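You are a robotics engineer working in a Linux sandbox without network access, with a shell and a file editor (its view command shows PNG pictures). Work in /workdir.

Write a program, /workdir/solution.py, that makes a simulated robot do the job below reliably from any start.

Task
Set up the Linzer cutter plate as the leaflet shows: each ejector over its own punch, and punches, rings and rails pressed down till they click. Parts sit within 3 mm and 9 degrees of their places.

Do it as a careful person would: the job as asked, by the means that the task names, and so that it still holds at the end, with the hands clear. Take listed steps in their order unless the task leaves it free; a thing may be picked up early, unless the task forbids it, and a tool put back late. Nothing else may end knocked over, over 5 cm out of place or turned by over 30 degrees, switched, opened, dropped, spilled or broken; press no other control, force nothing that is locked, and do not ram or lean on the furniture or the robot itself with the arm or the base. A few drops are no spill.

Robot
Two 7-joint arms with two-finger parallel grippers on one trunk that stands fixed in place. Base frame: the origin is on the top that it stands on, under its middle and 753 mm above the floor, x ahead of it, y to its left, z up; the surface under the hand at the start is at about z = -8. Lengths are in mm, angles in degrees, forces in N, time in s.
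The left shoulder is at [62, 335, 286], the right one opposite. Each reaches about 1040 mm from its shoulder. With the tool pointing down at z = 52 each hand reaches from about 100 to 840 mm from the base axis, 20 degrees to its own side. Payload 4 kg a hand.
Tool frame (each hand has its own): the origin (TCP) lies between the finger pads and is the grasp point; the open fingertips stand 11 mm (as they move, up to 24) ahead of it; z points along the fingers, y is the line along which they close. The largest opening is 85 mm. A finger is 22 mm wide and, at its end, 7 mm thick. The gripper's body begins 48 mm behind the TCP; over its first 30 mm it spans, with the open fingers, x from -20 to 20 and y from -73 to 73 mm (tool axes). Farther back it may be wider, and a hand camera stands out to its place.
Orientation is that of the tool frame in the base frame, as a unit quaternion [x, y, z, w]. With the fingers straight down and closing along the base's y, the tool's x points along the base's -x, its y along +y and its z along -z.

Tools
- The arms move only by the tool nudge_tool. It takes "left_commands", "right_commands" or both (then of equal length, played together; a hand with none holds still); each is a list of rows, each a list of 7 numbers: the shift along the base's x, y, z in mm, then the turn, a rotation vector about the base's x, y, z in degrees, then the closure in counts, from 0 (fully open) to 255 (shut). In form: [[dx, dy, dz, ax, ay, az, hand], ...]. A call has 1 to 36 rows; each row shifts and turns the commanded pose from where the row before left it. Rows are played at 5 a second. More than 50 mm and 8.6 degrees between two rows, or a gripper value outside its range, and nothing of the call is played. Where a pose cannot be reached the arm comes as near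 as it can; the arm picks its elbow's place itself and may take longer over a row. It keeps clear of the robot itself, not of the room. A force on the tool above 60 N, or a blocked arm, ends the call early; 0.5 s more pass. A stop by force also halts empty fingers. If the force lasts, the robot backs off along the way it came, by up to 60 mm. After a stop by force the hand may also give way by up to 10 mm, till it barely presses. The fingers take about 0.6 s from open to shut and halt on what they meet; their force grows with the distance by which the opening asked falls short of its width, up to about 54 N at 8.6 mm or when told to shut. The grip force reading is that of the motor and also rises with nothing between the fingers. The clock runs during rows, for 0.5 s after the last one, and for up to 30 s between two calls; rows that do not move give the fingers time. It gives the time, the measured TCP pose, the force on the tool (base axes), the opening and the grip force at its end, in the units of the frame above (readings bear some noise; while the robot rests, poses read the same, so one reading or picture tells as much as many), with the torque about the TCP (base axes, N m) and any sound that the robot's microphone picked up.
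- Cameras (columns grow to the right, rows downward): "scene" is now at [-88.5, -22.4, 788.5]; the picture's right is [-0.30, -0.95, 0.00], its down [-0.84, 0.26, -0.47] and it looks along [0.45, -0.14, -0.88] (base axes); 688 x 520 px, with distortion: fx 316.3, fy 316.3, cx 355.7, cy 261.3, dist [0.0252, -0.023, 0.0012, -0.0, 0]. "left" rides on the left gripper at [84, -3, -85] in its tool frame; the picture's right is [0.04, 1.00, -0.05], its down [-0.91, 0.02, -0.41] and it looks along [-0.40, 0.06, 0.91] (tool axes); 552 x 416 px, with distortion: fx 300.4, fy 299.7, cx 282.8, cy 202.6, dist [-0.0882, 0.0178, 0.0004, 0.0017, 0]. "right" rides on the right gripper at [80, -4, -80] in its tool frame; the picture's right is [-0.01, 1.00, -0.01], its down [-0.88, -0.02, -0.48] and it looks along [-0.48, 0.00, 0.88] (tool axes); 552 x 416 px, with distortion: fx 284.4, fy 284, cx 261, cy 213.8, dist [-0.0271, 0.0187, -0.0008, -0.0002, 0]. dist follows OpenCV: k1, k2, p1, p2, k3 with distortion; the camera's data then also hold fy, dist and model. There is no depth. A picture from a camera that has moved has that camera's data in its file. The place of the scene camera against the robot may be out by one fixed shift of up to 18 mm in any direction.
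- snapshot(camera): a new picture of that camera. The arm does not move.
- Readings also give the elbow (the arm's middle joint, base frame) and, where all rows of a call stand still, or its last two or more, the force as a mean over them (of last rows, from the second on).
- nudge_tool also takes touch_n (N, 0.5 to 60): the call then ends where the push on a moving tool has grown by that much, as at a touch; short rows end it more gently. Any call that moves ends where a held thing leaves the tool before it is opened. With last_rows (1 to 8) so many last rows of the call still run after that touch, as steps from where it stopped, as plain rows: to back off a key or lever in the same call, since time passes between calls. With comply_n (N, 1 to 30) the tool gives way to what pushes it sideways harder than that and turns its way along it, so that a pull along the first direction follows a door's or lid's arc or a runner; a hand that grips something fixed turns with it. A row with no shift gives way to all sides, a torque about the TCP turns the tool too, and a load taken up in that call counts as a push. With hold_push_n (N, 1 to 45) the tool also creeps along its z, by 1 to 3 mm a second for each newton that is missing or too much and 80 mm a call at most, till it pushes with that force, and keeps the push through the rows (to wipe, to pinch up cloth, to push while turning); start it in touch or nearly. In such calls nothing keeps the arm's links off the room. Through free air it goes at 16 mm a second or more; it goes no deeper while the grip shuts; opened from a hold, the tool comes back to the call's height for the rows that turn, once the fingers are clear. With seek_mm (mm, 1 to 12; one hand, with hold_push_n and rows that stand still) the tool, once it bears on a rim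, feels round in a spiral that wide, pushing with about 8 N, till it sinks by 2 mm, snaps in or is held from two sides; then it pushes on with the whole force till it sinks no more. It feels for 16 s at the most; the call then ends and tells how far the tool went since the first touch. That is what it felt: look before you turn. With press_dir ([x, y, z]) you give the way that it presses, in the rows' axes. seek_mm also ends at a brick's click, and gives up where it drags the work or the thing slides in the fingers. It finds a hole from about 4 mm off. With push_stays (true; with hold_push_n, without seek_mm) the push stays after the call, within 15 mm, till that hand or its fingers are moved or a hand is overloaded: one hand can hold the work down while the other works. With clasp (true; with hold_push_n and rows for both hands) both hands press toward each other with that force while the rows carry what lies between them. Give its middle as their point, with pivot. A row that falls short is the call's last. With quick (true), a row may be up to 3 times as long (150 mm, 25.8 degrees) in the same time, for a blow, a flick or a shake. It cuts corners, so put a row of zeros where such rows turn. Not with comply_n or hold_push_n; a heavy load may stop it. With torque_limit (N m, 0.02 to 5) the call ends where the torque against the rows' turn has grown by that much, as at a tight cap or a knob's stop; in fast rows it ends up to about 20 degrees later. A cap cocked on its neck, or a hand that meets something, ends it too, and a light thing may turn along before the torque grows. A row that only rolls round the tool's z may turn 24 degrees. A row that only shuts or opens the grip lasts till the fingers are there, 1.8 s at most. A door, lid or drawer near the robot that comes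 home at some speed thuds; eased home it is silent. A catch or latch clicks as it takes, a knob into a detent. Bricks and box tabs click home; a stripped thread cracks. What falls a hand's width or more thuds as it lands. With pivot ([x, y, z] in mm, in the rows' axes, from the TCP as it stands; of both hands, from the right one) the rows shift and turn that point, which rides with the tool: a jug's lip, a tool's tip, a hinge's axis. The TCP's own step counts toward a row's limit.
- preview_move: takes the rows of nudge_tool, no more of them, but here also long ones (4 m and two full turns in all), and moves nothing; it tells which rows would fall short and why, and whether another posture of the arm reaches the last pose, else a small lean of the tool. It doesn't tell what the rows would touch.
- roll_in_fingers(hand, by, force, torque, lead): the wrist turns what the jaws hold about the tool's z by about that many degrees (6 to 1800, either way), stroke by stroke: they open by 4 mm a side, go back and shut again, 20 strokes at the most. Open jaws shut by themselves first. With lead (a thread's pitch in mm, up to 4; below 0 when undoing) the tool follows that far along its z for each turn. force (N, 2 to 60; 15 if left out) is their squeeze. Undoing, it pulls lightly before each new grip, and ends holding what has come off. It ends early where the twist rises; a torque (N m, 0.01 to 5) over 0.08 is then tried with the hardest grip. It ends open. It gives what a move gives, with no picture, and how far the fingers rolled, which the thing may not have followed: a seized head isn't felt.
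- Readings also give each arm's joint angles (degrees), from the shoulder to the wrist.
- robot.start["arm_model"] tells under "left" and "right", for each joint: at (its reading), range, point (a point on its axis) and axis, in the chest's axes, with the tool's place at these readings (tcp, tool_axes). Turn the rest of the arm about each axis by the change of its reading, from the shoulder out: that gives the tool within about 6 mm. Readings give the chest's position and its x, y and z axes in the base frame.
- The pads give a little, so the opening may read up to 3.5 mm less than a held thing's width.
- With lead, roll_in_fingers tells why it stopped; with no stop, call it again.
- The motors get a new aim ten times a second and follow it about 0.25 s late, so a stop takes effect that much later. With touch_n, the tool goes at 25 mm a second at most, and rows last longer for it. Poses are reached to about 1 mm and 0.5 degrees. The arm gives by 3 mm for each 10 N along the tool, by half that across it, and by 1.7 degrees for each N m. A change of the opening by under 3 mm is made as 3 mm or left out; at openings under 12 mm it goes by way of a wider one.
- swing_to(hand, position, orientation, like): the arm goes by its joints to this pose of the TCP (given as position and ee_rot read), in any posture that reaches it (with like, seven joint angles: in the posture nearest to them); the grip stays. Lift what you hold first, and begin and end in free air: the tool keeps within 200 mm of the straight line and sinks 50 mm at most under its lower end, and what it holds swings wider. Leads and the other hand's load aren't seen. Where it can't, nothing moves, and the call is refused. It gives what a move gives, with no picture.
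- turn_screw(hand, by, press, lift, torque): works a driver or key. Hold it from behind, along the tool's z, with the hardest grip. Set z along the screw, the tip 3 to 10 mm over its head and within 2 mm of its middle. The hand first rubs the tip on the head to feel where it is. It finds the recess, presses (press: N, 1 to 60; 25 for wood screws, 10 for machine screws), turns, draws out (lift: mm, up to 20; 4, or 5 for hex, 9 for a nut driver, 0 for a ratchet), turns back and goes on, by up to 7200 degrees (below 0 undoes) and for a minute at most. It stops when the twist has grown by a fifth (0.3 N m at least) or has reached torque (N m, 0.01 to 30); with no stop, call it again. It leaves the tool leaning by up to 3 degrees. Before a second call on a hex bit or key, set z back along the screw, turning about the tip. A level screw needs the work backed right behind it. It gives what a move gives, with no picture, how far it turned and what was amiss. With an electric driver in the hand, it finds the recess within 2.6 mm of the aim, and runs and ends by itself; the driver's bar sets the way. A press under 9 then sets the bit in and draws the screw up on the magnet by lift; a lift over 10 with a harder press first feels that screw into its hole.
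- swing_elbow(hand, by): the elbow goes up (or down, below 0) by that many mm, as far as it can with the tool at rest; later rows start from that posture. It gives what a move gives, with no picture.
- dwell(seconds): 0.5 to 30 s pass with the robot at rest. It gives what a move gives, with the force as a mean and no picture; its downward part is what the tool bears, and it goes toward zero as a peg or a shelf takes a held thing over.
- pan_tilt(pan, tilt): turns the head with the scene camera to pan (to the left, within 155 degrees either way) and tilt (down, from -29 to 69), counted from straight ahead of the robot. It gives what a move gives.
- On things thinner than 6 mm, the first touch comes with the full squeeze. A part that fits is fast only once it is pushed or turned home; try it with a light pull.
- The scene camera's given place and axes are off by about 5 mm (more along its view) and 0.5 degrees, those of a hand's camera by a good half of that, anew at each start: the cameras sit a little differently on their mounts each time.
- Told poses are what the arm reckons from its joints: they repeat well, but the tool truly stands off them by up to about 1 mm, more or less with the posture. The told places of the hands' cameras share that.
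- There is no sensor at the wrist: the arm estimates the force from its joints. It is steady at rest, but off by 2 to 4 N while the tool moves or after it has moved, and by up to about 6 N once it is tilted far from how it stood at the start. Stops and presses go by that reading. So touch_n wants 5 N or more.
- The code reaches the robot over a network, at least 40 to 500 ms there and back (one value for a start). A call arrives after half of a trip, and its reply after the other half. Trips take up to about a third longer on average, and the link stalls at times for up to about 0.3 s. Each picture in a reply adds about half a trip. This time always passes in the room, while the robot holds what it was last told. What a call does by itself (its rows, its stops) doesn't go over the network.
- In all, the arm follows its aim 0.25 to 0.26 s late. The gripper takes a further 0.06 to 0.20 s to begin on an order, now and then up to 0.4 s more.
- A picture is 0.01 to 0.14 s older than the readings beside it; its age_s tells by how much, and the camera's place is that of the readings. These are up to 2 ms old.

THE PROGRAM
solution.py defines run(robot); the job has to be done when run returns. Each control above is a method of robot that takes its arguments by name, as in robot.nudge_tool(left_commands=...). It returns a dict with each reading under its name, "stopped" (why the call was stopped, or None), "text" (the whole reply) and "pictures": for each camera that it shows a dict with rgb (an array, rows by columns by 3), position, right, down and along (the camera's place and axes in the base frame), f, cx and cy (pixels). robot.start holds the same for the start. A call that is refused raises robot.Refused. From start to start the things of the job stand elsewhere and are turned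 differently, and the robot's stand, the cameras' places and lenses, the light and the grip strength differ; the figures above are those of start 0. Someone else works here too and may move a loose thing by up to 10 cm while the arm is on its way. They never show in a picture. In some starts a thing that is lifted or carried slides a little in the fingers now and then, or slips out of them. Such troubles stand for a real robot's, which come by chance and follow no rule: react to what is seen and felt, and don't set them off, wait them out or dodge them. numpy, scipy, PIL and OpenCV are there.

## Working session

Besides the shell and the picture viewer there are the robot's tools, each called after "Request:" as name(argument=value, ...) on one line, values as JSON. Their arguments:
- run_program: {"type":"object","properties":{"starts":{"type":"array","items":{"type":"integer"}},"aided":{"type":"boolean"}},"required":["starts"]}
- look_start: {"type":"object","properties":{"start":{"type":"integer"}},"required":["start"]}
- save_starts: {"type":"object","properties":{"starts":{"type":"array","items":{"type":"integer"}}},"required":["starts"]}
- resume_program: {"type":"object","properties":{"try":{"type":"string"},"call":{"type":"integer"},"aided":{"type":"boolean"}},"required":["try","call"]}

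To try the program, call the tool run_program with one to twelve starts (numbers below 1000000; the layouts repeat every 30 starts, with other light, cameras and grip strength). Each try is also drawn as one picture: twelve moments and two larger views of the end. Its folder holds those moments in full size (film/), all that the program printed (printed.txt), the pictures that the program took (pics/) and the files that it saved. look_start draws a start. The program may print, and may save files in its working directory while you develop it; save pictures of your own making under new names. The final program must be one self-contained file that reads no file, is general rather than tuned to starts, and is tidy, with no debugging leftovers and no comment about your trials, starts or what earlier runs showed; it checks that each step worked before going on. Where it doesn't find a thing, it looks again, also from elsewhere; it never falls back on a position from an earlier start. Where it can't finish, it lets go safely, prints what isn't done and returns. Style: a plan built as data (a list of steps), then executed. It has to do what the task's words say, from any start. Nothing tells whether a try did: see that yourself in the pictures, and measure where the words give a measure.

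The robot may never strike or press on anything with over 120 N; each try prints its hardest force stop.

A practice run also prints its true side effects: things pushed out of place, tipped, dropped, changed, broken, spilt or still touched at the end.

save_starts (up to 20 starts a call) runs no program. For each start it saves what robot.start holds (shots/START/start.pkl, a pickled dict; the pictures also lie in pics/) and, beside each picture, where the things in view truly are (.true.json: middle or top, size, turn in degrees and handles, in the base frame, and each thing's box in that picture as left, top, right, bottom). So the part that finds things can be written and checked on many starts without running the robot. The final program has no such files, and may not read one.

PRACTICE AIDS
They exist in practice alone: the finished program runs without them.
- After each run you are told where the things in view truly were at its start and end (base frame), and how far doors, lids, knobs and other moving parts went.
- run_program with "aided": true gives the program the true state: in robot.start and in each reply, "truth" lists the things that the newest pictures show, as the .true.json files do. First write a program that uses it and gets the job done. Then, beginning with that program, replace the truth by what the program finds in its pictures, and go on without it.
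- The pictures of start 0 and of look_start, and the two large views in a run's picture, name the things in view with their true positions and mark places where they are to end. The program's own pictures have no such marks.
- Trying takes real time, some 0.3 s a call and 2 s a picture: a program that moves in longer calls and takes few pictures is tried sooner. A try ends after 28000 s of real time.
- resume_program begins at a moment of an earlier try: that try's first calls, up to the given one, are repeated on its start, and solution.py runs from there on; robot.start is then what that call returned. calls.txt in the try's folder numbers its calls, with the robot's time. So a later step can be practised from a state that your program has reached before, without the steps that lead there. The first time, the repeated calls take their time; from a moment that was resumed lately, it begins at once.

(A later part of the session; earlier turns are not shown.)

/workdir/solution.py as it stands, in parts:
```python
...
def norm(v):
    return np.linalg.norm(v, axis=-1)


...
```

Request:
run_program(starts=[229,238,210,211,212,213,214,215,216,217])

```text
start 229: the program ran to its end; ended at 901 s after 603 calls; force stops 0; side effects: none; picture: runs/026_start229/film.png
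truly, at the start (base frame, mm): star ejector middle [272.0, 384.0, 19.0], turned -161.0 degrees; heart ejector middle [369.0, 321.0, 19.0], turned -59.0 degrees; diamond ejector middle [189.0, 249.0, 19.0], turned -23.0 degrees; star punch middle [202.0, 313.0, 26.0], turned -120.0 degrees; fluted ring middle [264.0, -184.0, 26.0], turned -72.0 degrees; heart punch middle [202.0, -94.0, 11.0], turned 44.0 degrees; fluted ring middle [176.0, -383.0, 20.0], turned -152.0 degrees; diamond punch middle [195.0, 76.0, 10.0], turned -140.0 degrees; fluted ring middle [207.0, -247.0, 26.0], turned 47.0 degrees; roller rail middle [335.0, -281.0, 26.0], turned 102.0 degrees; roller rail middle [396.0, -279.0, 26.0], turned 116.0 degrees; cutter plate leaflet middle [589.0, 20.0, 138.0], turned -88.0 degrees; cutter plate middle [345.0, 27.0, 14.0], turned -87.0 degrees; ring board middle [319.0, -284.0, 6.0], turned -78.0 degrees; green towel middle [316.0, -559.0, 26.0], its own corners [[350.0, -517.0, 4.0], [213.0, -606.0, 27.0], [333.0, -500.0, 2.0], [461.0, -529.0, 5.0]], 16% lying open; punch board middle [332.0, 312.0, 6.0], turned -95.0 degrees
truly, at the end (base frame, mm): star ejector middle [342.0, 98.0, 26.0], turned -161.0 degrees; heart ejector middle [346.0, 26.0, 26.0], turned -86.0 degrees; diamond ejector middle [348.0, -47.0, 26.0], turned -88.0 degrees; star punch middle [342.0, 98.0, 28.0], turned -160.0 degrees; fluted ring middle [342.0, 99.0, 28.0], turned -147.0 degrees; heart punch middle [345.0, 26.0, 28.0], turned -87.0 degrees; fluted ring middle [345.0, 26.0, 28.0], turned 122.0 degrees; diamond punch middle [348.0, -46.0, 28.0], turned -89.0 degrees; fluted ring middle [348.0, -46.0, 28.0], turned 2.0 degrees; roller rail middle [288.0,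 24.0, 28.0], turned 93.0 degrees; roller rail middle [402.0, 29.0, 28.0], turned 92.0 degrees; green towel middle [316.0, -559.0, 26.0], its own corners [[350.0, -517.0, 4.0], [213.0, -606.0, 27.0], [333.0, -500.0, 2.0], [461.0, -529.0, 5.0]], 16% lying open; punch board middle [332.0, 312.0, 6.0], turned -95.0 degrees
Trying again: the ring does not click there.
The cutter plate is set up.

start 238: the program ran to its end; ended at 1020 s after 619 calls; force stops 0; side effects: none; picture: runs/026_start238/film.png
truly, at the start (base frame, mm): star ejector middle [215.0, 280.0, 16.0], turned 150.0 degrees; heart ejector middle [396.0, 420.0, 16.0], turned -60.0 degrees; diamond ejector middle [305.0, 308.0, 16.0], turned -129.0 degrees; star punch middle [299.0, 503.0, 12.0], turned 81.0 degrees; fluted ring middle [275.0, -165.0, 23.0], turned 137.0 degrees; heart punch middle [193.0, 415.0, 20.0], turned -137.0 degrees; fluted ring middle [402.0, -154.0, 23.0], turned 94.0 degrees; diamond punch middle [327.0, 416.0, 19.0], turned -121.0 degrees; fluted ring middle [193.0, -94.0, 12.0], turned 112.0 degrees; roller rail middle [376.0, -257.0, 23.0], turned -168.0 degrees; roller rail middle [512.0, -252.0, 16.0], turned -156.0 degrees; cutter plate leaflet middle [579.0, 71.0, 132.0], turned -86.0 degrees; ring board middle [358.0, -242.0, 4.0], turned -81.0 degrees; cutter plate middle [347.0, 63.0, 11.0], turned -84.0 degrees; punch board middle [290.0, 340.0, 4.0], turned -84.0 degrees; green towel middle [343.0, -531.0, 24.0], its own corners [[374.0, -486.0, 2.0], [243.0, -585.0, 25.0], [356.0, -471.0, 0.0], [485.0, -491.0, 3.0]], 16% lying open
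truly, at the end (base frame, mm): star ejector middle [341.0, 133.0, 23.0], turned 132.0 degrees; heart ejector middle [348.0, 63.0, 23.0], turned -84.0 degrees; diamond ejector middle [355.0, -6.0, 23.0], turned 96.0 degrees; star punch middle [340.0, 133.0, 25.0], turned -12.0 degrees; fluted ring middle [340.0, 133.0, 25.0], turned -174.0 degrees; heart punch middle [347.0, 63.0, 25.0], turned -84.0 degrees; fluted ring middle [347.0, 63.0, 25.0], turned 5.0 degrees; diamond punch middle [354.0, -7.0, 25.0], turned 96.0 degrees; fluted ring middle [354.0, -7.0, 25.0], turned 97.0 degrees; roller rail middle [293.0, 57.0, 25.0], turned -84.0 degrees; roller rail middle [402.0, 68.0, 25.0], turned 96.0 degrees; green towel middle [343.0, -531.0, 24.0], its own corners [[374.0, -486.0, 2.0], [243.0, -585.0, 25.0], [356.0, -471.0, 0.0], [485.0, -491.0, 3.0]], 16% lying open; punch board middle [288.0, 337.0, 4.0], turned -84.0 degrees
Trying again: the heart punch has moved.
Trying again: the ring does not click there.
The cutter plate is set up.

start 210: the program ran to its end; ended at 1175 s after 653 calls; force stops 0; side effects: none; picture: runs/026_start210/film.png
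truly, at the start (base frame, mm): star ejector middle [200.0, -138.0, 0.0], turned 53.0 degrees; heart ejector middle [202.0, 33.0, 8.0], turned 32.0 degrees; diamond ejector middle [364.0, 132.0, 12.0], turned 151.0 degrees; star punch middle [331.0, 233.0, 6.0], turned -58.0 degrees; fluted ring middle [275.0, -456.0, 19.0], turned 43.0 degrees; heart punch middle [272.0, 79.0, 16.0], turned -39.0 degrees; fluted ring middle [352.0, -557.0, 19.0], turned -83.0 degrees; diamond punch middle [437.0, 234.0, 3.0], turned -105.0 degrees; fluted ring middle [237.0, -294.0, 6.0], turned -140.0 degrees; roller rail middle [411.0, -496.0, 14.0], turned -63.0 degrees; roller rail middle [226.0, -556.0, 1.0], turned 108.0 degrees; cutter plate leaflet middle [598.0, -178.0, 125.0], turned -87.0 degrees; ring board middle [366.0, -495.0, -1.0], turned -78.0 degrees; green towel middle [333.0, -778.0, 18.0], its own corners [[367.0, -735.0, -4.0], [231.0, -826.0, 20.0], [350.0, -719.0, -6.0], [478.0, -746.0, -3.0]], 16% lying open; punch board middle [333.0, 81.0, -1.0], turned -91.0 degrees; cutter plate middle [356.0, -192.0, 6.0], turned -87.0 degrees
truly, at the end (base frame, mm): star ejector middle [351.0, -119.0, 18.0], turned 58.0 degrees; heart ejector middle [355.0, -191.0, 18.0], turned -85.0 degrees; diamond ejector middle [360.0, -263.0, 18.0], turned 95.0 degrees; star punch middle [352.0, -120.0, 20.0], turned -160.0 degrees; fluted ring middle [351.0, -119.0, 20.0], turned 3.0 degrees; heart punch middle [355.0, -191.0, 20.0], turned -86.0 degrees; fluted ring middle [355.0, -191.0, 20.0], turned -147.0 degrees; diamond punch middle [360.0, -263.0, 20.0], turned 92.0 degrees; fluted ring middle [360.0, -263.0, 20.0], turned -116.0 degrees; roller rail middle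 [412.0, -188.0, 20.0], turned -87.0 degrees; roller rail middle [299.0, -194.0, 20.0], turned -87.0 degrees; green towel middle [333.0, -778.0, 18.0], its own corners [[367.0, -735.0, -4.0], [231.0, -826.0, 20.0], [350.0, -719.0, -6.0], [478.0, -746.0, -3.0]], 16% lying open; ring board middle [366.0, -495.0, -1.0], turned -78.0 degrees; punch board middle [333.0, 81.0, -1.0], turned -91.0 degrees
Trying again: the ring does not click there.
The cutter plate is set up.

start 211: the program ran to its end; ended at 1074 s after 705 calls; force stops 0; side effects: none; picture: runs/026_start211/film.png
truly, at the start (base frame, mm): star ejector middle [386.0, 337.0, 20.0], turned 65.0 degrees; heart ejector middle [240.0, 388.0, 20.0], turned -94.0 degrees; diamond ejector middle [411.0, 280.0, 20.0], turned 77.0 degrees; star punch middle [254.0, 280.0, 27.0], turned -130.0 degrees; fluted ring middle [315.0, -217.0, 27.0], turned -133.0 degrees; heart punch middle [465.0, 191.0, 24.0], turned -92.0 degrees; fluted ring middle [202.0, -233.0, 22.0], turned 21.0 degrees; diamond punch middle [230.0, 200.0, 23.0], turned 171.0 degrees; fluted ring middle [182.0, -133.0, 14.0], turned 29.0 degrees; roller rail middle [415.0, -274.0, 21.0], turned -104.0 degrees; roller rail middle [277.0, -352.0, 21.0], turned 74.0 degrees; cutter plate leaflet middle [600.0, -20.0, 136.0], turned -90.0 degrees; cutter plate middle [357.0, -18.0, 14.0], turned -90.0 degrees; ring board middle [354.0, -293.0, 6.0], turned -90.0 degrees; punch board middle [359.0, 257.0, 6.0], turned -90.0 degrees
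truly, at the end (base frame, mm): star ejector middle [357.0, 56.0, 27.0], turned -18.0 degrees; heart ejector middle [357.0, -18.0, 27.0], turned -90.0 degrees; diamond ejector middle [356.0, -94.0, 27.0], turned 90.0 degrees; star punch middle [358.0, 55.0, 29.0], turned -162.0 degrees; fluted ring middle [357.0, 56.0, 29.0], turned 179.0 degrees; heart punch middle [356.0, -19.0, 29.0], turned -91.0 degrees; fluted ring middle [357.0, -19.0, 29.0], turned 59.0 degrees; diamond punch middle [356.0, -93.0, 29.0], turned -91.0 degrees; fluted ring middle [356.0, -93.0, 29.0], turned -90.0 degrees; roller rail middle [415.0, -19.0, 29.0], turned 90.0 degrees; roller rail middle [298.0, -18.0, 29.0], turned -91.0 degrees; green towel middle [297.0, -601.0, 26.0], its own corners [[333.0, -561.0, 4.0], [192.0, -643.0, 27.0], [317.0, -544.0, 2.0], [443.0, -579.0, 5.0]], 16% lying open; punch board middle [356.0, 256.0, 6.0], turned -90.0 degrees
Trying again: the ring does not click there.
Trying again: the ring does not click there.
The cutter plate is set up.

start 212: the program ran to its end; ended at 1046 s after 695 calls; force stops 0; side effects: none; picture: runs/026_start212/film.png
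truly, at the start (base frame, mm): star ejector middle [402.0, 250.0, 11.0], turned 102.0 degrees; heart ejector middle [460.0, 156.0, 11.0], turned -68.0 degrees; diamond ejector middle [248.0, 297.0, 11.0], turned -33.0 degrees; star punch middle [450.0, 435.0, 5.0], turned -42.0 degrees; fluted ring middle [238.0, -150.0, 18.0], turned 36.0 degrees; heart punch middle [344.0, 186.0, 15.0], turned -114.0 degrees; fluted ring middle [419.0, -309.0, 18.0], turned 75.0 degrees; diamond punch middle [253.0, 83.0, 1.0], turned 157.0 degrees; fluted ring middle [196.0, -86.0, 11.0], turned -52.0 degrees; roller rail middle [299.0, -256.0, 18.0], turned -170.0 degrees; roller rail middle [424.0, -74.0, 7.0], turned -95.0 degrees; cutter plate leaflet middle [596.0, 16.0, 114.0], turned -97.0 degrees; ring board middle [299.0, -270.0, -3.0], turned -101.0 degrees; punch board middle [374.0, 279.0, -3.0], turned -97.0 degrees; cutter plate middle [341.0, 6.0, 5.0], turned -97.0 degrees
truly, at the end (base frame, mm): star ejector middle [350.0, 79.0, 17.0], turned 48.0 degrees; heart ejector middle [341.0, 6.0, 17.0], turned -96.0 degrees; diamond ejector middle [333.0, -66.0, 17.0], turned -97.0 degrees; star punch middle [350.0, 79.0, 19.0], turned -97.0 degrees; fluted ring middle [349.0, 79.0, 19.0], turned 53.0 degrees; heart punch middle [340.0, 6.0, 19.0], turned -97.0 degrees; fluted ring middle [341.0, 6.0, 19.0], turned 52.0 degrees; diamond punch middle [332.0, -66.0, 19.0], turned -98.0 degrees; fluted ring middle [332.0, -66.0, 19.0], turned -97.0 degrees; roller rail middle [284.0, 13.0, 19.0], turned -97.0 degrees; roller rail middle [397.0, -1.0, 19.0], turned 83.0 degrees; green towel middle [217.0, -567.0, 17.0], its own corners [[257.0, -530.0, -5.0],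 [108.0, -597.0, 18.0], [243.0, -511.0, -7.0], [365.0, -561.0, -4.0]], 16% lying open; punch board middle [374.0, 279.0, -3.0], turned -97.0 degrees
Trying again: the diamond punch is not where it was.
Trying again: the ring does not click there.
The cutter plate is set up.

start 213: the program ran to its end; ended at 1184 s after 639 calls; force stops 0; side effects: none; picture: runs/026_start213/film.png
truly, at the start (base frame, mm): star ejector middle [175.0, 405.0, 0.0], turned -179.0 degrees; heart ejector middle [385.0, 353.0, 12.0], turned -38.0 degrees; diamond ejector middle [438.0, 409.0, 12.0], turned -122.0 degrees; star punch middle [209.0, 147.0, 8.0], turned -144.0 degrees; fluted ring middle [287.0, -173.0, 19.0], turned -99.0 degrees; heart punch middle [356.0, 469.0, 16.0], turned -16.0 degrees; fluted ring middle [185.0, -50.0, 8.0], turned 1.0 degrees; diamond punch middle [286.0, 242.0, 15.0], turned 31.0 degrees; fluted ring middle [306.0, -366.0, 19.0], turned 82.0 degrees; roller rail middle [366.0, -243.0, 19.0], turned 92.0 degrees; roller rail middle [191.0, -290.0, 8.0], turned -100.0 degrees; cutter plate leaflet middle [579.0, 58.0, 124.0], turned -90.0 degrees; ring board middle [351.0, -255.0, -2.0], turned -76.0 degrees; cutter plate middle [333.0, 37.0, 7.0], turned -88.0 degrees; punch board middle [326.0, 359.0, -2.0], turned -86.0 degrees
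truly, at the end (base frame, mm): star ejector middle [330.0, 118.0, 21.0], turned -160.0 degrees; heart ejector middle [333.0, 37.0, 21.0], turned -89.0 degrees; diamond ejector middle [335.0, -43.0, 21.0], turned 92.0 degrees; star punch middle [331.0, 116.0, 23.0], turned -160.0 degrees; fluted ring middle [330.0, 117.0, 23.0], turned -88.0 degrees; heart punch middle [332.0, 37.0, 23.0], turned -89.0 degrees; fluted ring middle [333.0, 37.0, 23.0], turned -29.0 degrees; diamond punch middle [335.0, -43.0, 23.0], turned -89.0 degrees; fluted ring middle [335.0, -43.0, 23.0], turned 32.0 degrees; roller rail middle [395.0, 39.0, 23.0], turned 92.0 degrees; roller rail middle [270.0, 36.0, 23.0], turned -88.0 degrees; green towel middle [294.0, -548.0, 18.0], its own corners [[328.0, -506.0, -4.0], [190.0, -593.0, 19.0], [312.0, -489.0, -6.0], [439.0, -520.0, -3.0]], 16% lying open; punch board middle [327.0, 358.0, -2.0], turned -86.0 degrees
Trying again: the ring does not click there.
The cutter plate is set up.

start 214: the program ran to its end; ended at 1380 s after 777 calls; force stops 0; side effects: none; picture: runs/026_start214/film.png
truly, at the start (base frame, mm): star ejector middle [367.0, 305.0, 10.0], turned 51.0 degrees; heart ejector middle [432.0, 339.0, 10.0], turned 109.0 degrees; diamond ejector middle [281.0, 400.0, 10.0], turned 104.0 degrees; star punch middle [212.0, 236.0, 17.0], turned -55.0 degrees; fluted ring middle [319.0, -204.0, 17.0], turned 179.0 degrees; heart punch middle [267.0, 81.0, 2.0], turned -18.0 degrees; fluted ring middle [257.0, -342.0, 11.0], turned -51.0 degrees; diamond punch middle [205.0, 318.0, 13.0], turned -174.0 degrees; fluted ring middle [383.0, -385.0, 17.0], turned 173.0 degrees; roller rail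 middle [412.0, -261.0, 17.0], turned 121.0 degrees; roller rail middle [477.0, -291.0, 11.0], turned 122.0 degrees; cutter plate leaflet middle [614.0, 39.0, 117.0], turned -84.0 degrees; ring board middle [408.0, -271.0, -4.0], turned -75.0 degrees; cutter plate middle [374.0, 13.0, 4.0], turned -84.0 degrees; punch board middle [345.0, 287.0, -4.0], turned -84.0 degrees; green towel middle [381.0, -573.0, 16.0], its own corners [[412.0, -528.0, -6.0], [282.0, -626.0, 18.0], [395.0, -513.0, -8.0], [524.0, -534.0, -5.0]], 16% lying open
truly, at the end (base frame, mm): star ejector middle [370.0, 89.0, 17.0], turned -15.0 degrees; heart ejector middle [373.0, 16.0, 17.0], turned -87.0 degrees; diamond ejector middle [377.0, -57.0, 17.0], turned 93.0 degrees; star punch middle [370.0, 90.0, 19.0], turned -88.0 degrees; fluted ring middle [369.0, 90.0, 19.0], turned -177.0 degrees; heart punch middle [373.0, 16.0, 19.0], turned -87.0 degrees; fluted ring middle [373.0, 16.0, 19.0], turned -27.0 degrees; diamond punch middle [377.0, -58.0, 19.0], turned -86.0 degrees; fluted ring middle [377.0, -58.0, 19.0], turned 33.0 degrees; roller rail middle [315.0, 13.0, 19.0], turned 93.0 degrees; roller rail middle [431.0, 19.0, 19.0], turned 93.0 degrees; green towel middle [381.0, -573.0, 16.0], its own corners [[412.0, -528.0, -6.0], [282.0, -626.0, 18.0], [395.0, -513.0, -8.0], [524.0, -534.0, -5.0]], 16% lying open; punch board middle [345.0, 287.0, -4.0], turned -84.0 degrees
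Trying again: the heart punch has moved.
Trying again: the ring does not click there.
Trying again: the ring does not click there.
The cutter plate is set up.

start 215: the program ran to its end; ended at 886 s after 581 calls; force stops 0; side effects: none; picture: runs/026_start215/film.png
truly, at the start (base frame, mm): star ejector middle [447.0, -64.0, 0.0], turned 62.0 degrees; heart ejector middle [194.0, 447.0, 0.0], turned 161.0 degrees; diamond ejector middle [392.0, 318.0, 12.0], turned 171.0 degrees; star punch middle [449.0, 295.0, 19.0], turned -172.0 degrees; fluted ring middle [317.0, -148.0, 19.0], turned 109.0 degrees; heart punch middle [468.0, 461.0, 0.0], turned -23.0 degrees; fluted ring middle [220.0, -283.0, 19.0], turned -1.0 degrees; diamond punch middle [390.0, 475.0, 2.0], turned 7.0 degrees; fluted ring middle [175.0, -189.0, 7.0], turned -177.0 degrees; roller rail middle [350.0, -216.0, 19.0], turned -104.0 degrees; roller rail middle [496.0, -220.0, 11.0], turned 5.0 degrees; cutter plate leaflet middle [596.0, 50.0, 121.0], turned -93.0 degrees; cutter plate middle [343.0, 51.0, 7.0], turned -91.0 degrees; ring board middle [342.0, -225.0, -2.0], turned -90.0 degrees; punch board middle [343.0, 331.0, -2.0], turned -99.0 degrees; green towel middle [281.0, -532.0, 19.0], its own corners [[317.0, -491.0, -4.0], [176.0, -573.0, 20.0], [301.0, -474.0, -6.0], [427.0, -510.0, -2.0]], 16% lying open
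truly, at the end (base frame, mm): star ejector middle [344.0, 126.0, 19.0], turned -18.0 degrees; heart ejector middle [344.0, 52.0, 19.0], turned -90.0 degrees; diamond ejector middle [342.0, -23.0, 19.0], turned 89.0 degrees; star punch middle [343.0, 125.0, 21.0], turned 125.0 degrees; fluted ring middle [344.0, 125.0, 21.0], turned 59.0 degrees; heart punch middle [343.0, 51.0, 21.0], turned -91.0 degrees; fluted ring middle [343.0, 51.0, 21.0], turned 29.0 degrees; diamond punch middle [342.0, -23.0, 21.0], turned 90.0 degrees; fluted ring middle [342.0, -23.0, 21.0], turned -151.0 degrees; roller rail middle [285.0, 52.0, 21.0], turned -91.0 degrees; roller rail middle [401.0, 51.0, 21.0], turned -91.0 degrees; green towel middle [281.0, -532.0, 19.0], its own corners [[317.0, -491.0, -4.0], [176.0, -573.0, 20.0], [301.0, -474.0, -6.0], [427.0, -510.0, -2.0]], 16% lying open; punch board middle [343.0, 331.0, -2.0], turned -99.0 degrees
Trying again: the ring does not click there.
The cutter plate is set up.

start 216: the program ran to its end; ended at 867 s after 572 calls; force stops 0; side effects: none; picture: runs/026_start216/film.png
truly, at the start (base frame, mm): star ejector middle [253.0, 363.0, 18.0], turned 107.0 degrees; heart ejector middle [243.0, 297.0, 18.0], turned -29.0 degrees; diamond ejector middle [362.0, 332.0, 18.0], turned -111.0 degrees; star punch middle [441.0, 323.0, 25.0], turned 102.0 degrees; fluted ring middle [275.0, -130.0, 25.0], turned 30.0 degrees; heart punch middle [475.0, 413.0, 22.0], turned 9.0 degrees; fluted ring middle [252.0, -224.0, 25.0], turned 73.0 degrees; diamond punch middle [419.0, 275.0, 21.0], turned -66.0 degrees; fluted ring middle [180.0, -293.0, 13.0], turned 127.0 degrees; roller rail middle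 [372.0, -218.0, 25.0], turned 63.0 degrees; roller rail middle [463.0, -261.0, 20.0], turned 110.0 degrees; cutter plate leaflet middle [610.0, 71.0, 137.0], turned -93.0 degrees; cutter plate middle [364.0, 75.0, 12.0], turned -92.0 degrees; punch board middle [366.0, 348.0, 4.0], turned -99.0 degrees; ring board middle [344.0, -211.0, 4.0], turned -87.0 degrees; green towel middle [288.0, -506.0, 24.0], its own corners [[325.0, -467.0, 2.0], [181.0, -545.0, 26.0], [309.0, -449.0, 0.0], [434.0, -488.0, 3.0]], 16% lying open
truly, at the end (base frame, mm): star ejector middle [367.0, 150.0, 25.0], turned 123.0 degrees; heart ejector middle [364.0, 75.0, 25.0], turned -92.0 degrees; diamond ejector middle [360.0, 0.0, 25.0], turned -92.0 degrees; star punch middle [367.0, 151.0, 27.0], turned -19.0 degrees; fluted ring middle [366.0, 150.0, 27.0], turned -32.0 degrees; heart punch middle [363.0, 75.0, 27.0], turned -91.0 degrees; fluted ring middle [364.0, 75.0, 27.0], turned 118.0 degrees; diamond punch middle [361.0, 0.0, 27.0], turned 88.0 degrees; fluted ring middle [361.0, 0.0, 27.0], turned 28.0 degrees; roller rail middle [305.0, 77.0, 27.0], turned 88.0 degrees; roller rail middle [422.0, 73.0, 27.0], turned -92.0 degrees; green towel middle [288.0, -506.0, 24.0], its own corners [[325.0, -467.0, 2.0], [181.0, -545.0, 26.0], [309.0, -449.0, 0.0], [434.0, -488.0, 3.0]], 16% lying open; punch board middle [370.0, 346.0, 4.0], turned -100.0 degrees
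Trying again: the diamond punch is not where it was.
The cutter plate is set up.

start 217: the program ran to its end; ended at 832 s after 585 calls; force stops 0; side effects: none; picture: runs/026_start217/film.png
truly, at the start (base frame, mm): star ejector middle [291.0, 108.0, 14.0], turned -66.0 degrees; heart ejector middle [159.0, 283.0, 14.0], turned 137.0 degrees; diamond ejector middle [407.0, 257.0, 14.0], turned -65.0 degrees; star punch middle [196.0, -95.0, 10.0], turned 62.0 degrees; fluted ring middle [302.0, -307.0, 22.0], turned -127.0 degrees; heart punch middle [331.0, 113.0, 19.0], turned -8.0 degrees; fluted ring middle [231.0, -415.0, 22.0], turned -130.0 degrees; diamond punch middle [281.0, 302.0, 18.0], turned 34.0 degrees; fluted ring middle [166.0, -347.0, 10.0], turned 31.0 degrees; roller rail middle [367.0, -396.0, 22.0], turned 164.0 degrees; roller rail middle [265.0, -570.0, 14.0], turned 73.0 degrees; cutter plate leaflet middle [580.0, -122.0, 121.0], turned -84.0 degrees; ring board middle [356.0, -393.0, 1.0], turned -86.0 degrees; green towel middle [314.0, -703.0, 20.0], its own corners [[346.0, -660.0, -3.0], [214.0, -755.0, 22.0], [331.0, -643.0, -5.0], [458.0, -668.0, -1.0]], 16% lying open; cutter plate middle [318.0, -117.0, 9.0], turned -85.0 degrees
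truly, at the end (base frame, mm): star ejector middle [307.0, -43.0, 22.0], turned -84.0 degrees; heart ejector middle [314.0, -120.0, 22.0], turned -86.0 degrees; diamond ejector middle [320.0, -197.0, 22.0], turned -84.0 degrees; star punch middle [305.0, -43.0, 25.0], turned 59.0 degrees; fluted ring middle [306.0, -43.0, 25.0], turned -145.0 degrees; heart punch middle [313.0, -121.0, 25.0], turned -84.0 degrees; fluted ring middle [313.0, -121.0, 25.0], turned -145.0 degrees; diamond punch middle [320.0, -198.0, 25.0], turned 96.0 degrees; fluted ring middle [320.0, -198.0, 25.0], turned 5.0 degrees; roller rail middle [374.0, -115.0, 25.0], turned -85.0 degrees; roller rail middle [253.0, -126.0, 25.0], turned -85.0 degrees; green towel middle [314.0, -703.0, 20.0], its own corners [[345.0, -660.0, -2.0], [213.0, -755.0, 22.0], [330.0, -636.0, -5.0], [458.0, -668.0, 0.0]], 16% lying open; punch board middle [282.0, 184.0, 1.0], turned -92.0 degrees; ring board middle [356.0, -393.0, 1.0], turned -86.0 degrees
The cutter plate is set up.
```

```bash
cd /workdir && ls runs/026_start217 runs/026_start217/film | head -40; sed -n 100,106p runs/026_start217/calls.txt | cut -c1-300; for d in runs/026_*; do echo $d $(grep -o -i -E "snap|click|pop|thud|left the tool|blocked" $d/calls.txt | sort | uniq -c | tr '\n' ' '); done; md5sum solution.py
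```

```text
runs/026_start217:
calls.txt
film
film.png
pics
printed.txt
solution.py

runs/026_start217/film:
00_0s.png
01_26s.png
02_91s.png
03_121s.png
04_151s.png
05_192s.png
06_268s.png
07_336s.png
08_417s.png
09_520s.png
10_720s.png
11_832s.png
100 166.3 s nudge_tool
101 167.0 s nudge_tool
102 168.8 s nudge_tool
103 170.4 s nudge_tool
104 171.8 s nudge_tool
105 171.8 s preview_move
106 173.2 s nudge_tool
runs/026_start210 88 snap
runs/026_start211 94 snap
runs/026_start212 100 snap
runs/026_start213 88 snap
runs/026_start214 110 snap
runs/026_start215 87 snap
runs/026_start216 87 snap
runs/026_start217 87 snap
runs/026_start229 91 snap
runs/026_start238 94 snap
873dcc79c7a7b4ba209c2ae3ce51a1a2  solution.py
```

View /workdir/runs/026_start217/film.png

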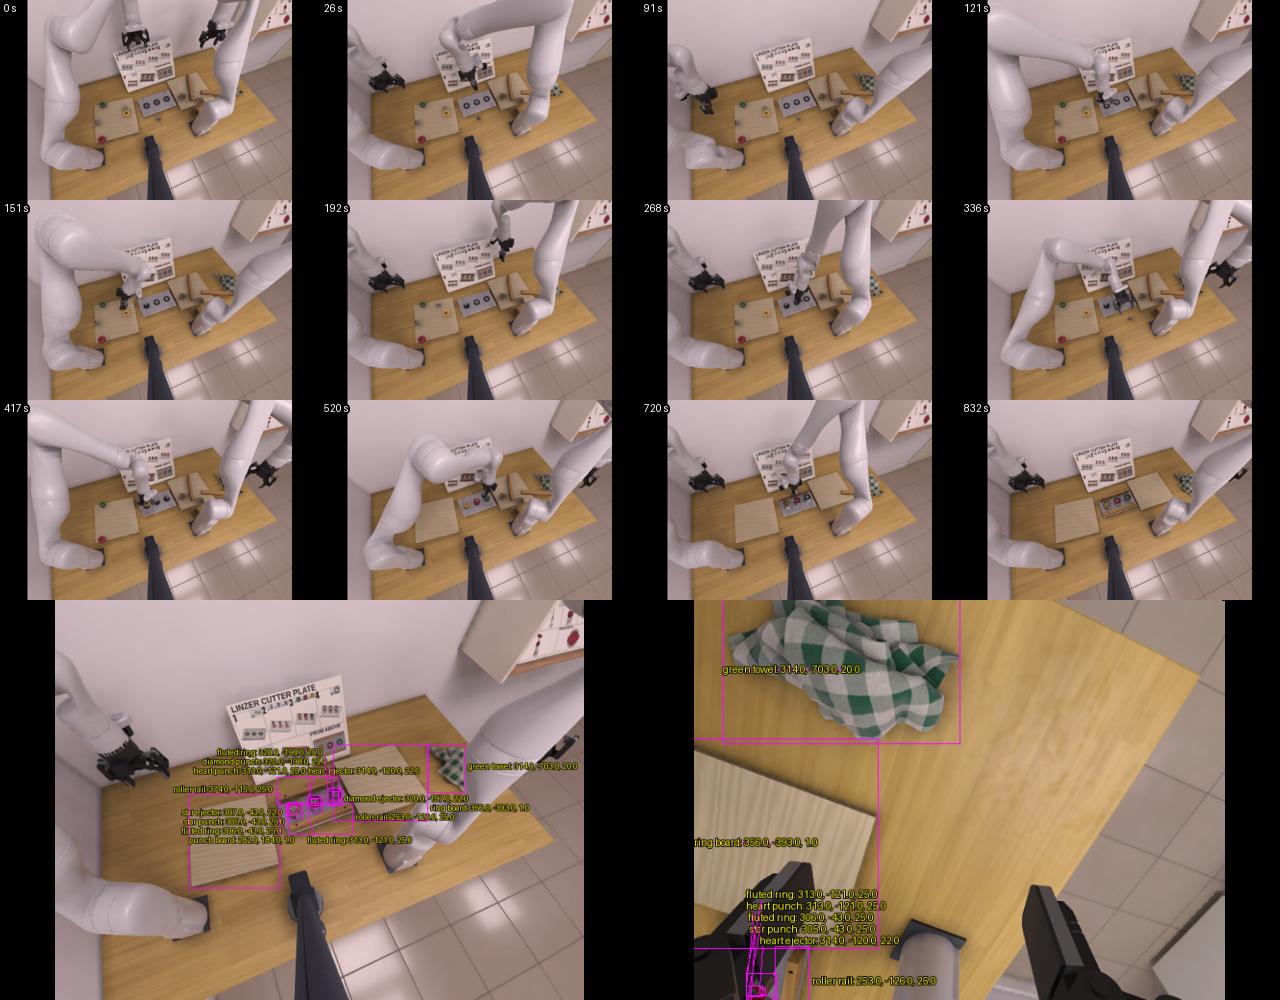

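```bash
cd /workdir && cat > /tmp/chk.py <<'EOF'
import glob,numpy as np,cv2
ims=[]
for d in sorted(glob.glob('runs/026_*')):
    f=sorted(glob.glob(d+'/pics/*.png'))[-1]; im=cv2.imread(f); cv2.putText(im,d[-3:],(8,28),0,0.9,(0,0,255),2); ims.append(im)
ims+= [np.zeros_like(ims[0])]*2
cv2.imwrite('v/final026.png',np.vstack([np.hstack(ims[i:i+3]) for i in range(0,12,3)]))
# end truth: ejectors (star,heart,diamond), punches, rings, rails: x,y,z,turn
E={229:[[342,98,26,-161],[346,26,26,-86],[348,-47,26,-88],[342,98,28,-160],[345,26,28,-87],[348,-46,28,-89],[342,99,28,-147],[345,26,28,122],[348,-46,28,2],[288,24,28,93],[402,29,28,92]],
238:[[341,133,23,132],[348,63,23,-84],[355,-6,23,96],[340,133,25,-12],[347,63,25,-84],[354,-7,25,96],[340,133,25,-174],[347,63,25,5],[354,-7,25,97],[293,57,25,-84],[402,68,25,96]],
210:[[351,-119,18,58],[355,-191,18,-85],[360,-263,18,95],[352,-120,20,-160],[355,-191,20,-86],[360,-263,20,92],[351,-119,20,3],[355,-191,20,-147],[360,-263,20,-116],[412,-188,20,-87],[299,-194,20,-87]],
211:[[357,56,27,-18],[357,-18,27,-90],[356,-94,27,90],[358,55,29,-162],[356,-19,29,-91],[356,-93,29,-91],[357,56,29,179],[357,-19,29,59],[356,-93,29,-90],[415,-19,29,90],[298,-18,29,-91]],
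212:[[350,79,17,48],[341,6,17,-96],[333,-66,17,-97],[350,79,19,-97],[340,6,19,-97],[332,-66,19,-98],[349,79,19,53],[341,6,19,52],[332,-66,19,-97],[284,13,19,-97],[397,-1,19,83]],
213:[[330,118,21,-160],[333,37,21,-89],[335,-43,21,92],[331,116,23,-160],[332,37,23,-89],[335,-43,23,-89],[330,117,23,-88],[333,37,23,-29],[335,-43,23,32],[395,39,23,92],[270,36,23,-88]],
214:[[370,89,17,-15],[373,16,17,-87],[377,-57,17,93],[370,90,19,-88],[373,16,19,-87],[377,-58,19,-86],[369,90,19,-177],[373,16,19,-27],[377,-58,19,33],[315,13,19,93],[431,19,19,93]],
215:[[344,126,19,-18],[344,52,19,-90],[342,-23,19,89],[343,125,21,125],[343,51,21,-91],[342,-23,21,90],[344,125,21,59],[343,51,21,29],[342,-23,21,-151],[285,52,21,-91],[401,51,21,-91]],
216:[[367,150,25,123],[364,75,25,-92],[360,0,25,-92],[367,151,27,-19],[363,75,27,-91],[361,0,27,88],[366,150,27,-32],[364,75,27,118],[361,0,27,28],[305,77,27,88],[422,73,27,-92]],
217:[[307,-43,22,-84],[314,-120,22,-86],[320,-197,22,-84],[305,-43,25,59],[313,-121,25,-84],[320,-198,25,96],[306,-43,25,-145],[313,-121,25,-145],[320,-198,25,5],[374,-115,25,-85],[253,-126,25,-85]]}
for k,e in E.items():
    e=np.array(e,float); c=e[6:,:2].mean(0); u=e[8,:2]-e[6,:2]; s=np.linalg.norm(u)/148.6; u/=np.linalg.norm(u); v=np.array([-u[1],u[0]]); a=np.degrees(np.arctan2(u[1],u[0]))
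    want=[c+u*74.3*s*i for i in (-1,0,1)]*3+[c+v*58.3*s*np.sign((p-c)@v) for p in e[9:,:2]]
    per=np.array([72,360,180]*2+[30]*3+[180]*2)
    print(k,'max mm %.1f'%np.linalg.norm(e[:,:2]-want,axis=1).max(),'max deg %.1f'%abs((e[:,3]-a+per/2)%per-per/2).max(),'height spread of clicked parts',np.ptp(e[3:,2]))
EOF
python3 /tmp/chk.py; cmp solution.py runs/026_start217/solution.py && echo same; grep -n "#" solution.py | grep -v "^.*# ----" | cut -c1-170
```

```text
229 max mm 1.1 max deg 1.6 height spread of clicked parts 0.0
238 max mm 1.4 max deg 1.3 height spread of clicked parts 0.0
210 max mm 1.5 max deg 1.6 height spread of clicked parts 0.0
211 max mm 1.3 max deg 0.6 height spread of clicked parts 0.0
212 max mm 0.9 max deg 1.3 height spread of clicked parts 0.0
213 max mm 1.5 max deg 0.8 height spread of clicked parts 0.0
214 max mm 1.4 max deg 1.1 height spread of clicked parts 0.0
215 max mm 1.3 max deg 0.8 height spread of clicked parts 0.0
216 max mm 1.3 max deg 1.1 height spread of clicked parts 0.0
217 max mm 1.2 max deg 1.2 height spread of clicked parts 0.0
same
186:# Proportions of the kit for a plate 240 mm long; its true scale is measured.
189:FIGURES = {  # core outline, the punch's margin around it, turns that map it onto itself
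285:BODY_BOXES = [[[-38, -38, -145], [38, 38, -70]],    # palm
286:              [[38, -28, -122], [112, 28, -72]],    # hand camera
287:              [[-46, -50, -205], [80, 50, -145]]]   # wrist
485:CHANCE = 0.35  # the belief in an edge below which it counts against a match
663:JOINT_GIVE = np.array([0.065] * 4 + [0.2] * 3)  # degrees by which each joint yields to 1 N m
664:TOOL_GIVE = 0.27  # mm by which the tool yields on top of that to 1 N along it
951:# How far the free room reaches from the leaflet's middle, to its right and behind it.
1106:BEVEL = 0.7  # rounded edges make a slab look this much lower than it is
1107:LIKELY, SURE = 1.72, 2.05  # the merit of a match that is worth a close look, and of one that is worth a grip
1108:HOLLOW = 0.075  # unevenness of shading between that of a flat end face and that of a hollow one
1441:PAD_DEPTH = 9.0  # from the fingertip to the middle of the grip
1442:GRIP_INSET = {"punch": 8.0, "ejector": 2.5, "ring": 5.5, "rail": 8.0}  # from the part's top to the middle of the grip
1649:    mended = 0  # pops heard that have been made good
1723:            # One picture hardly tells how far off so small a part is. It may sink in the fingers, but not rise.
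```

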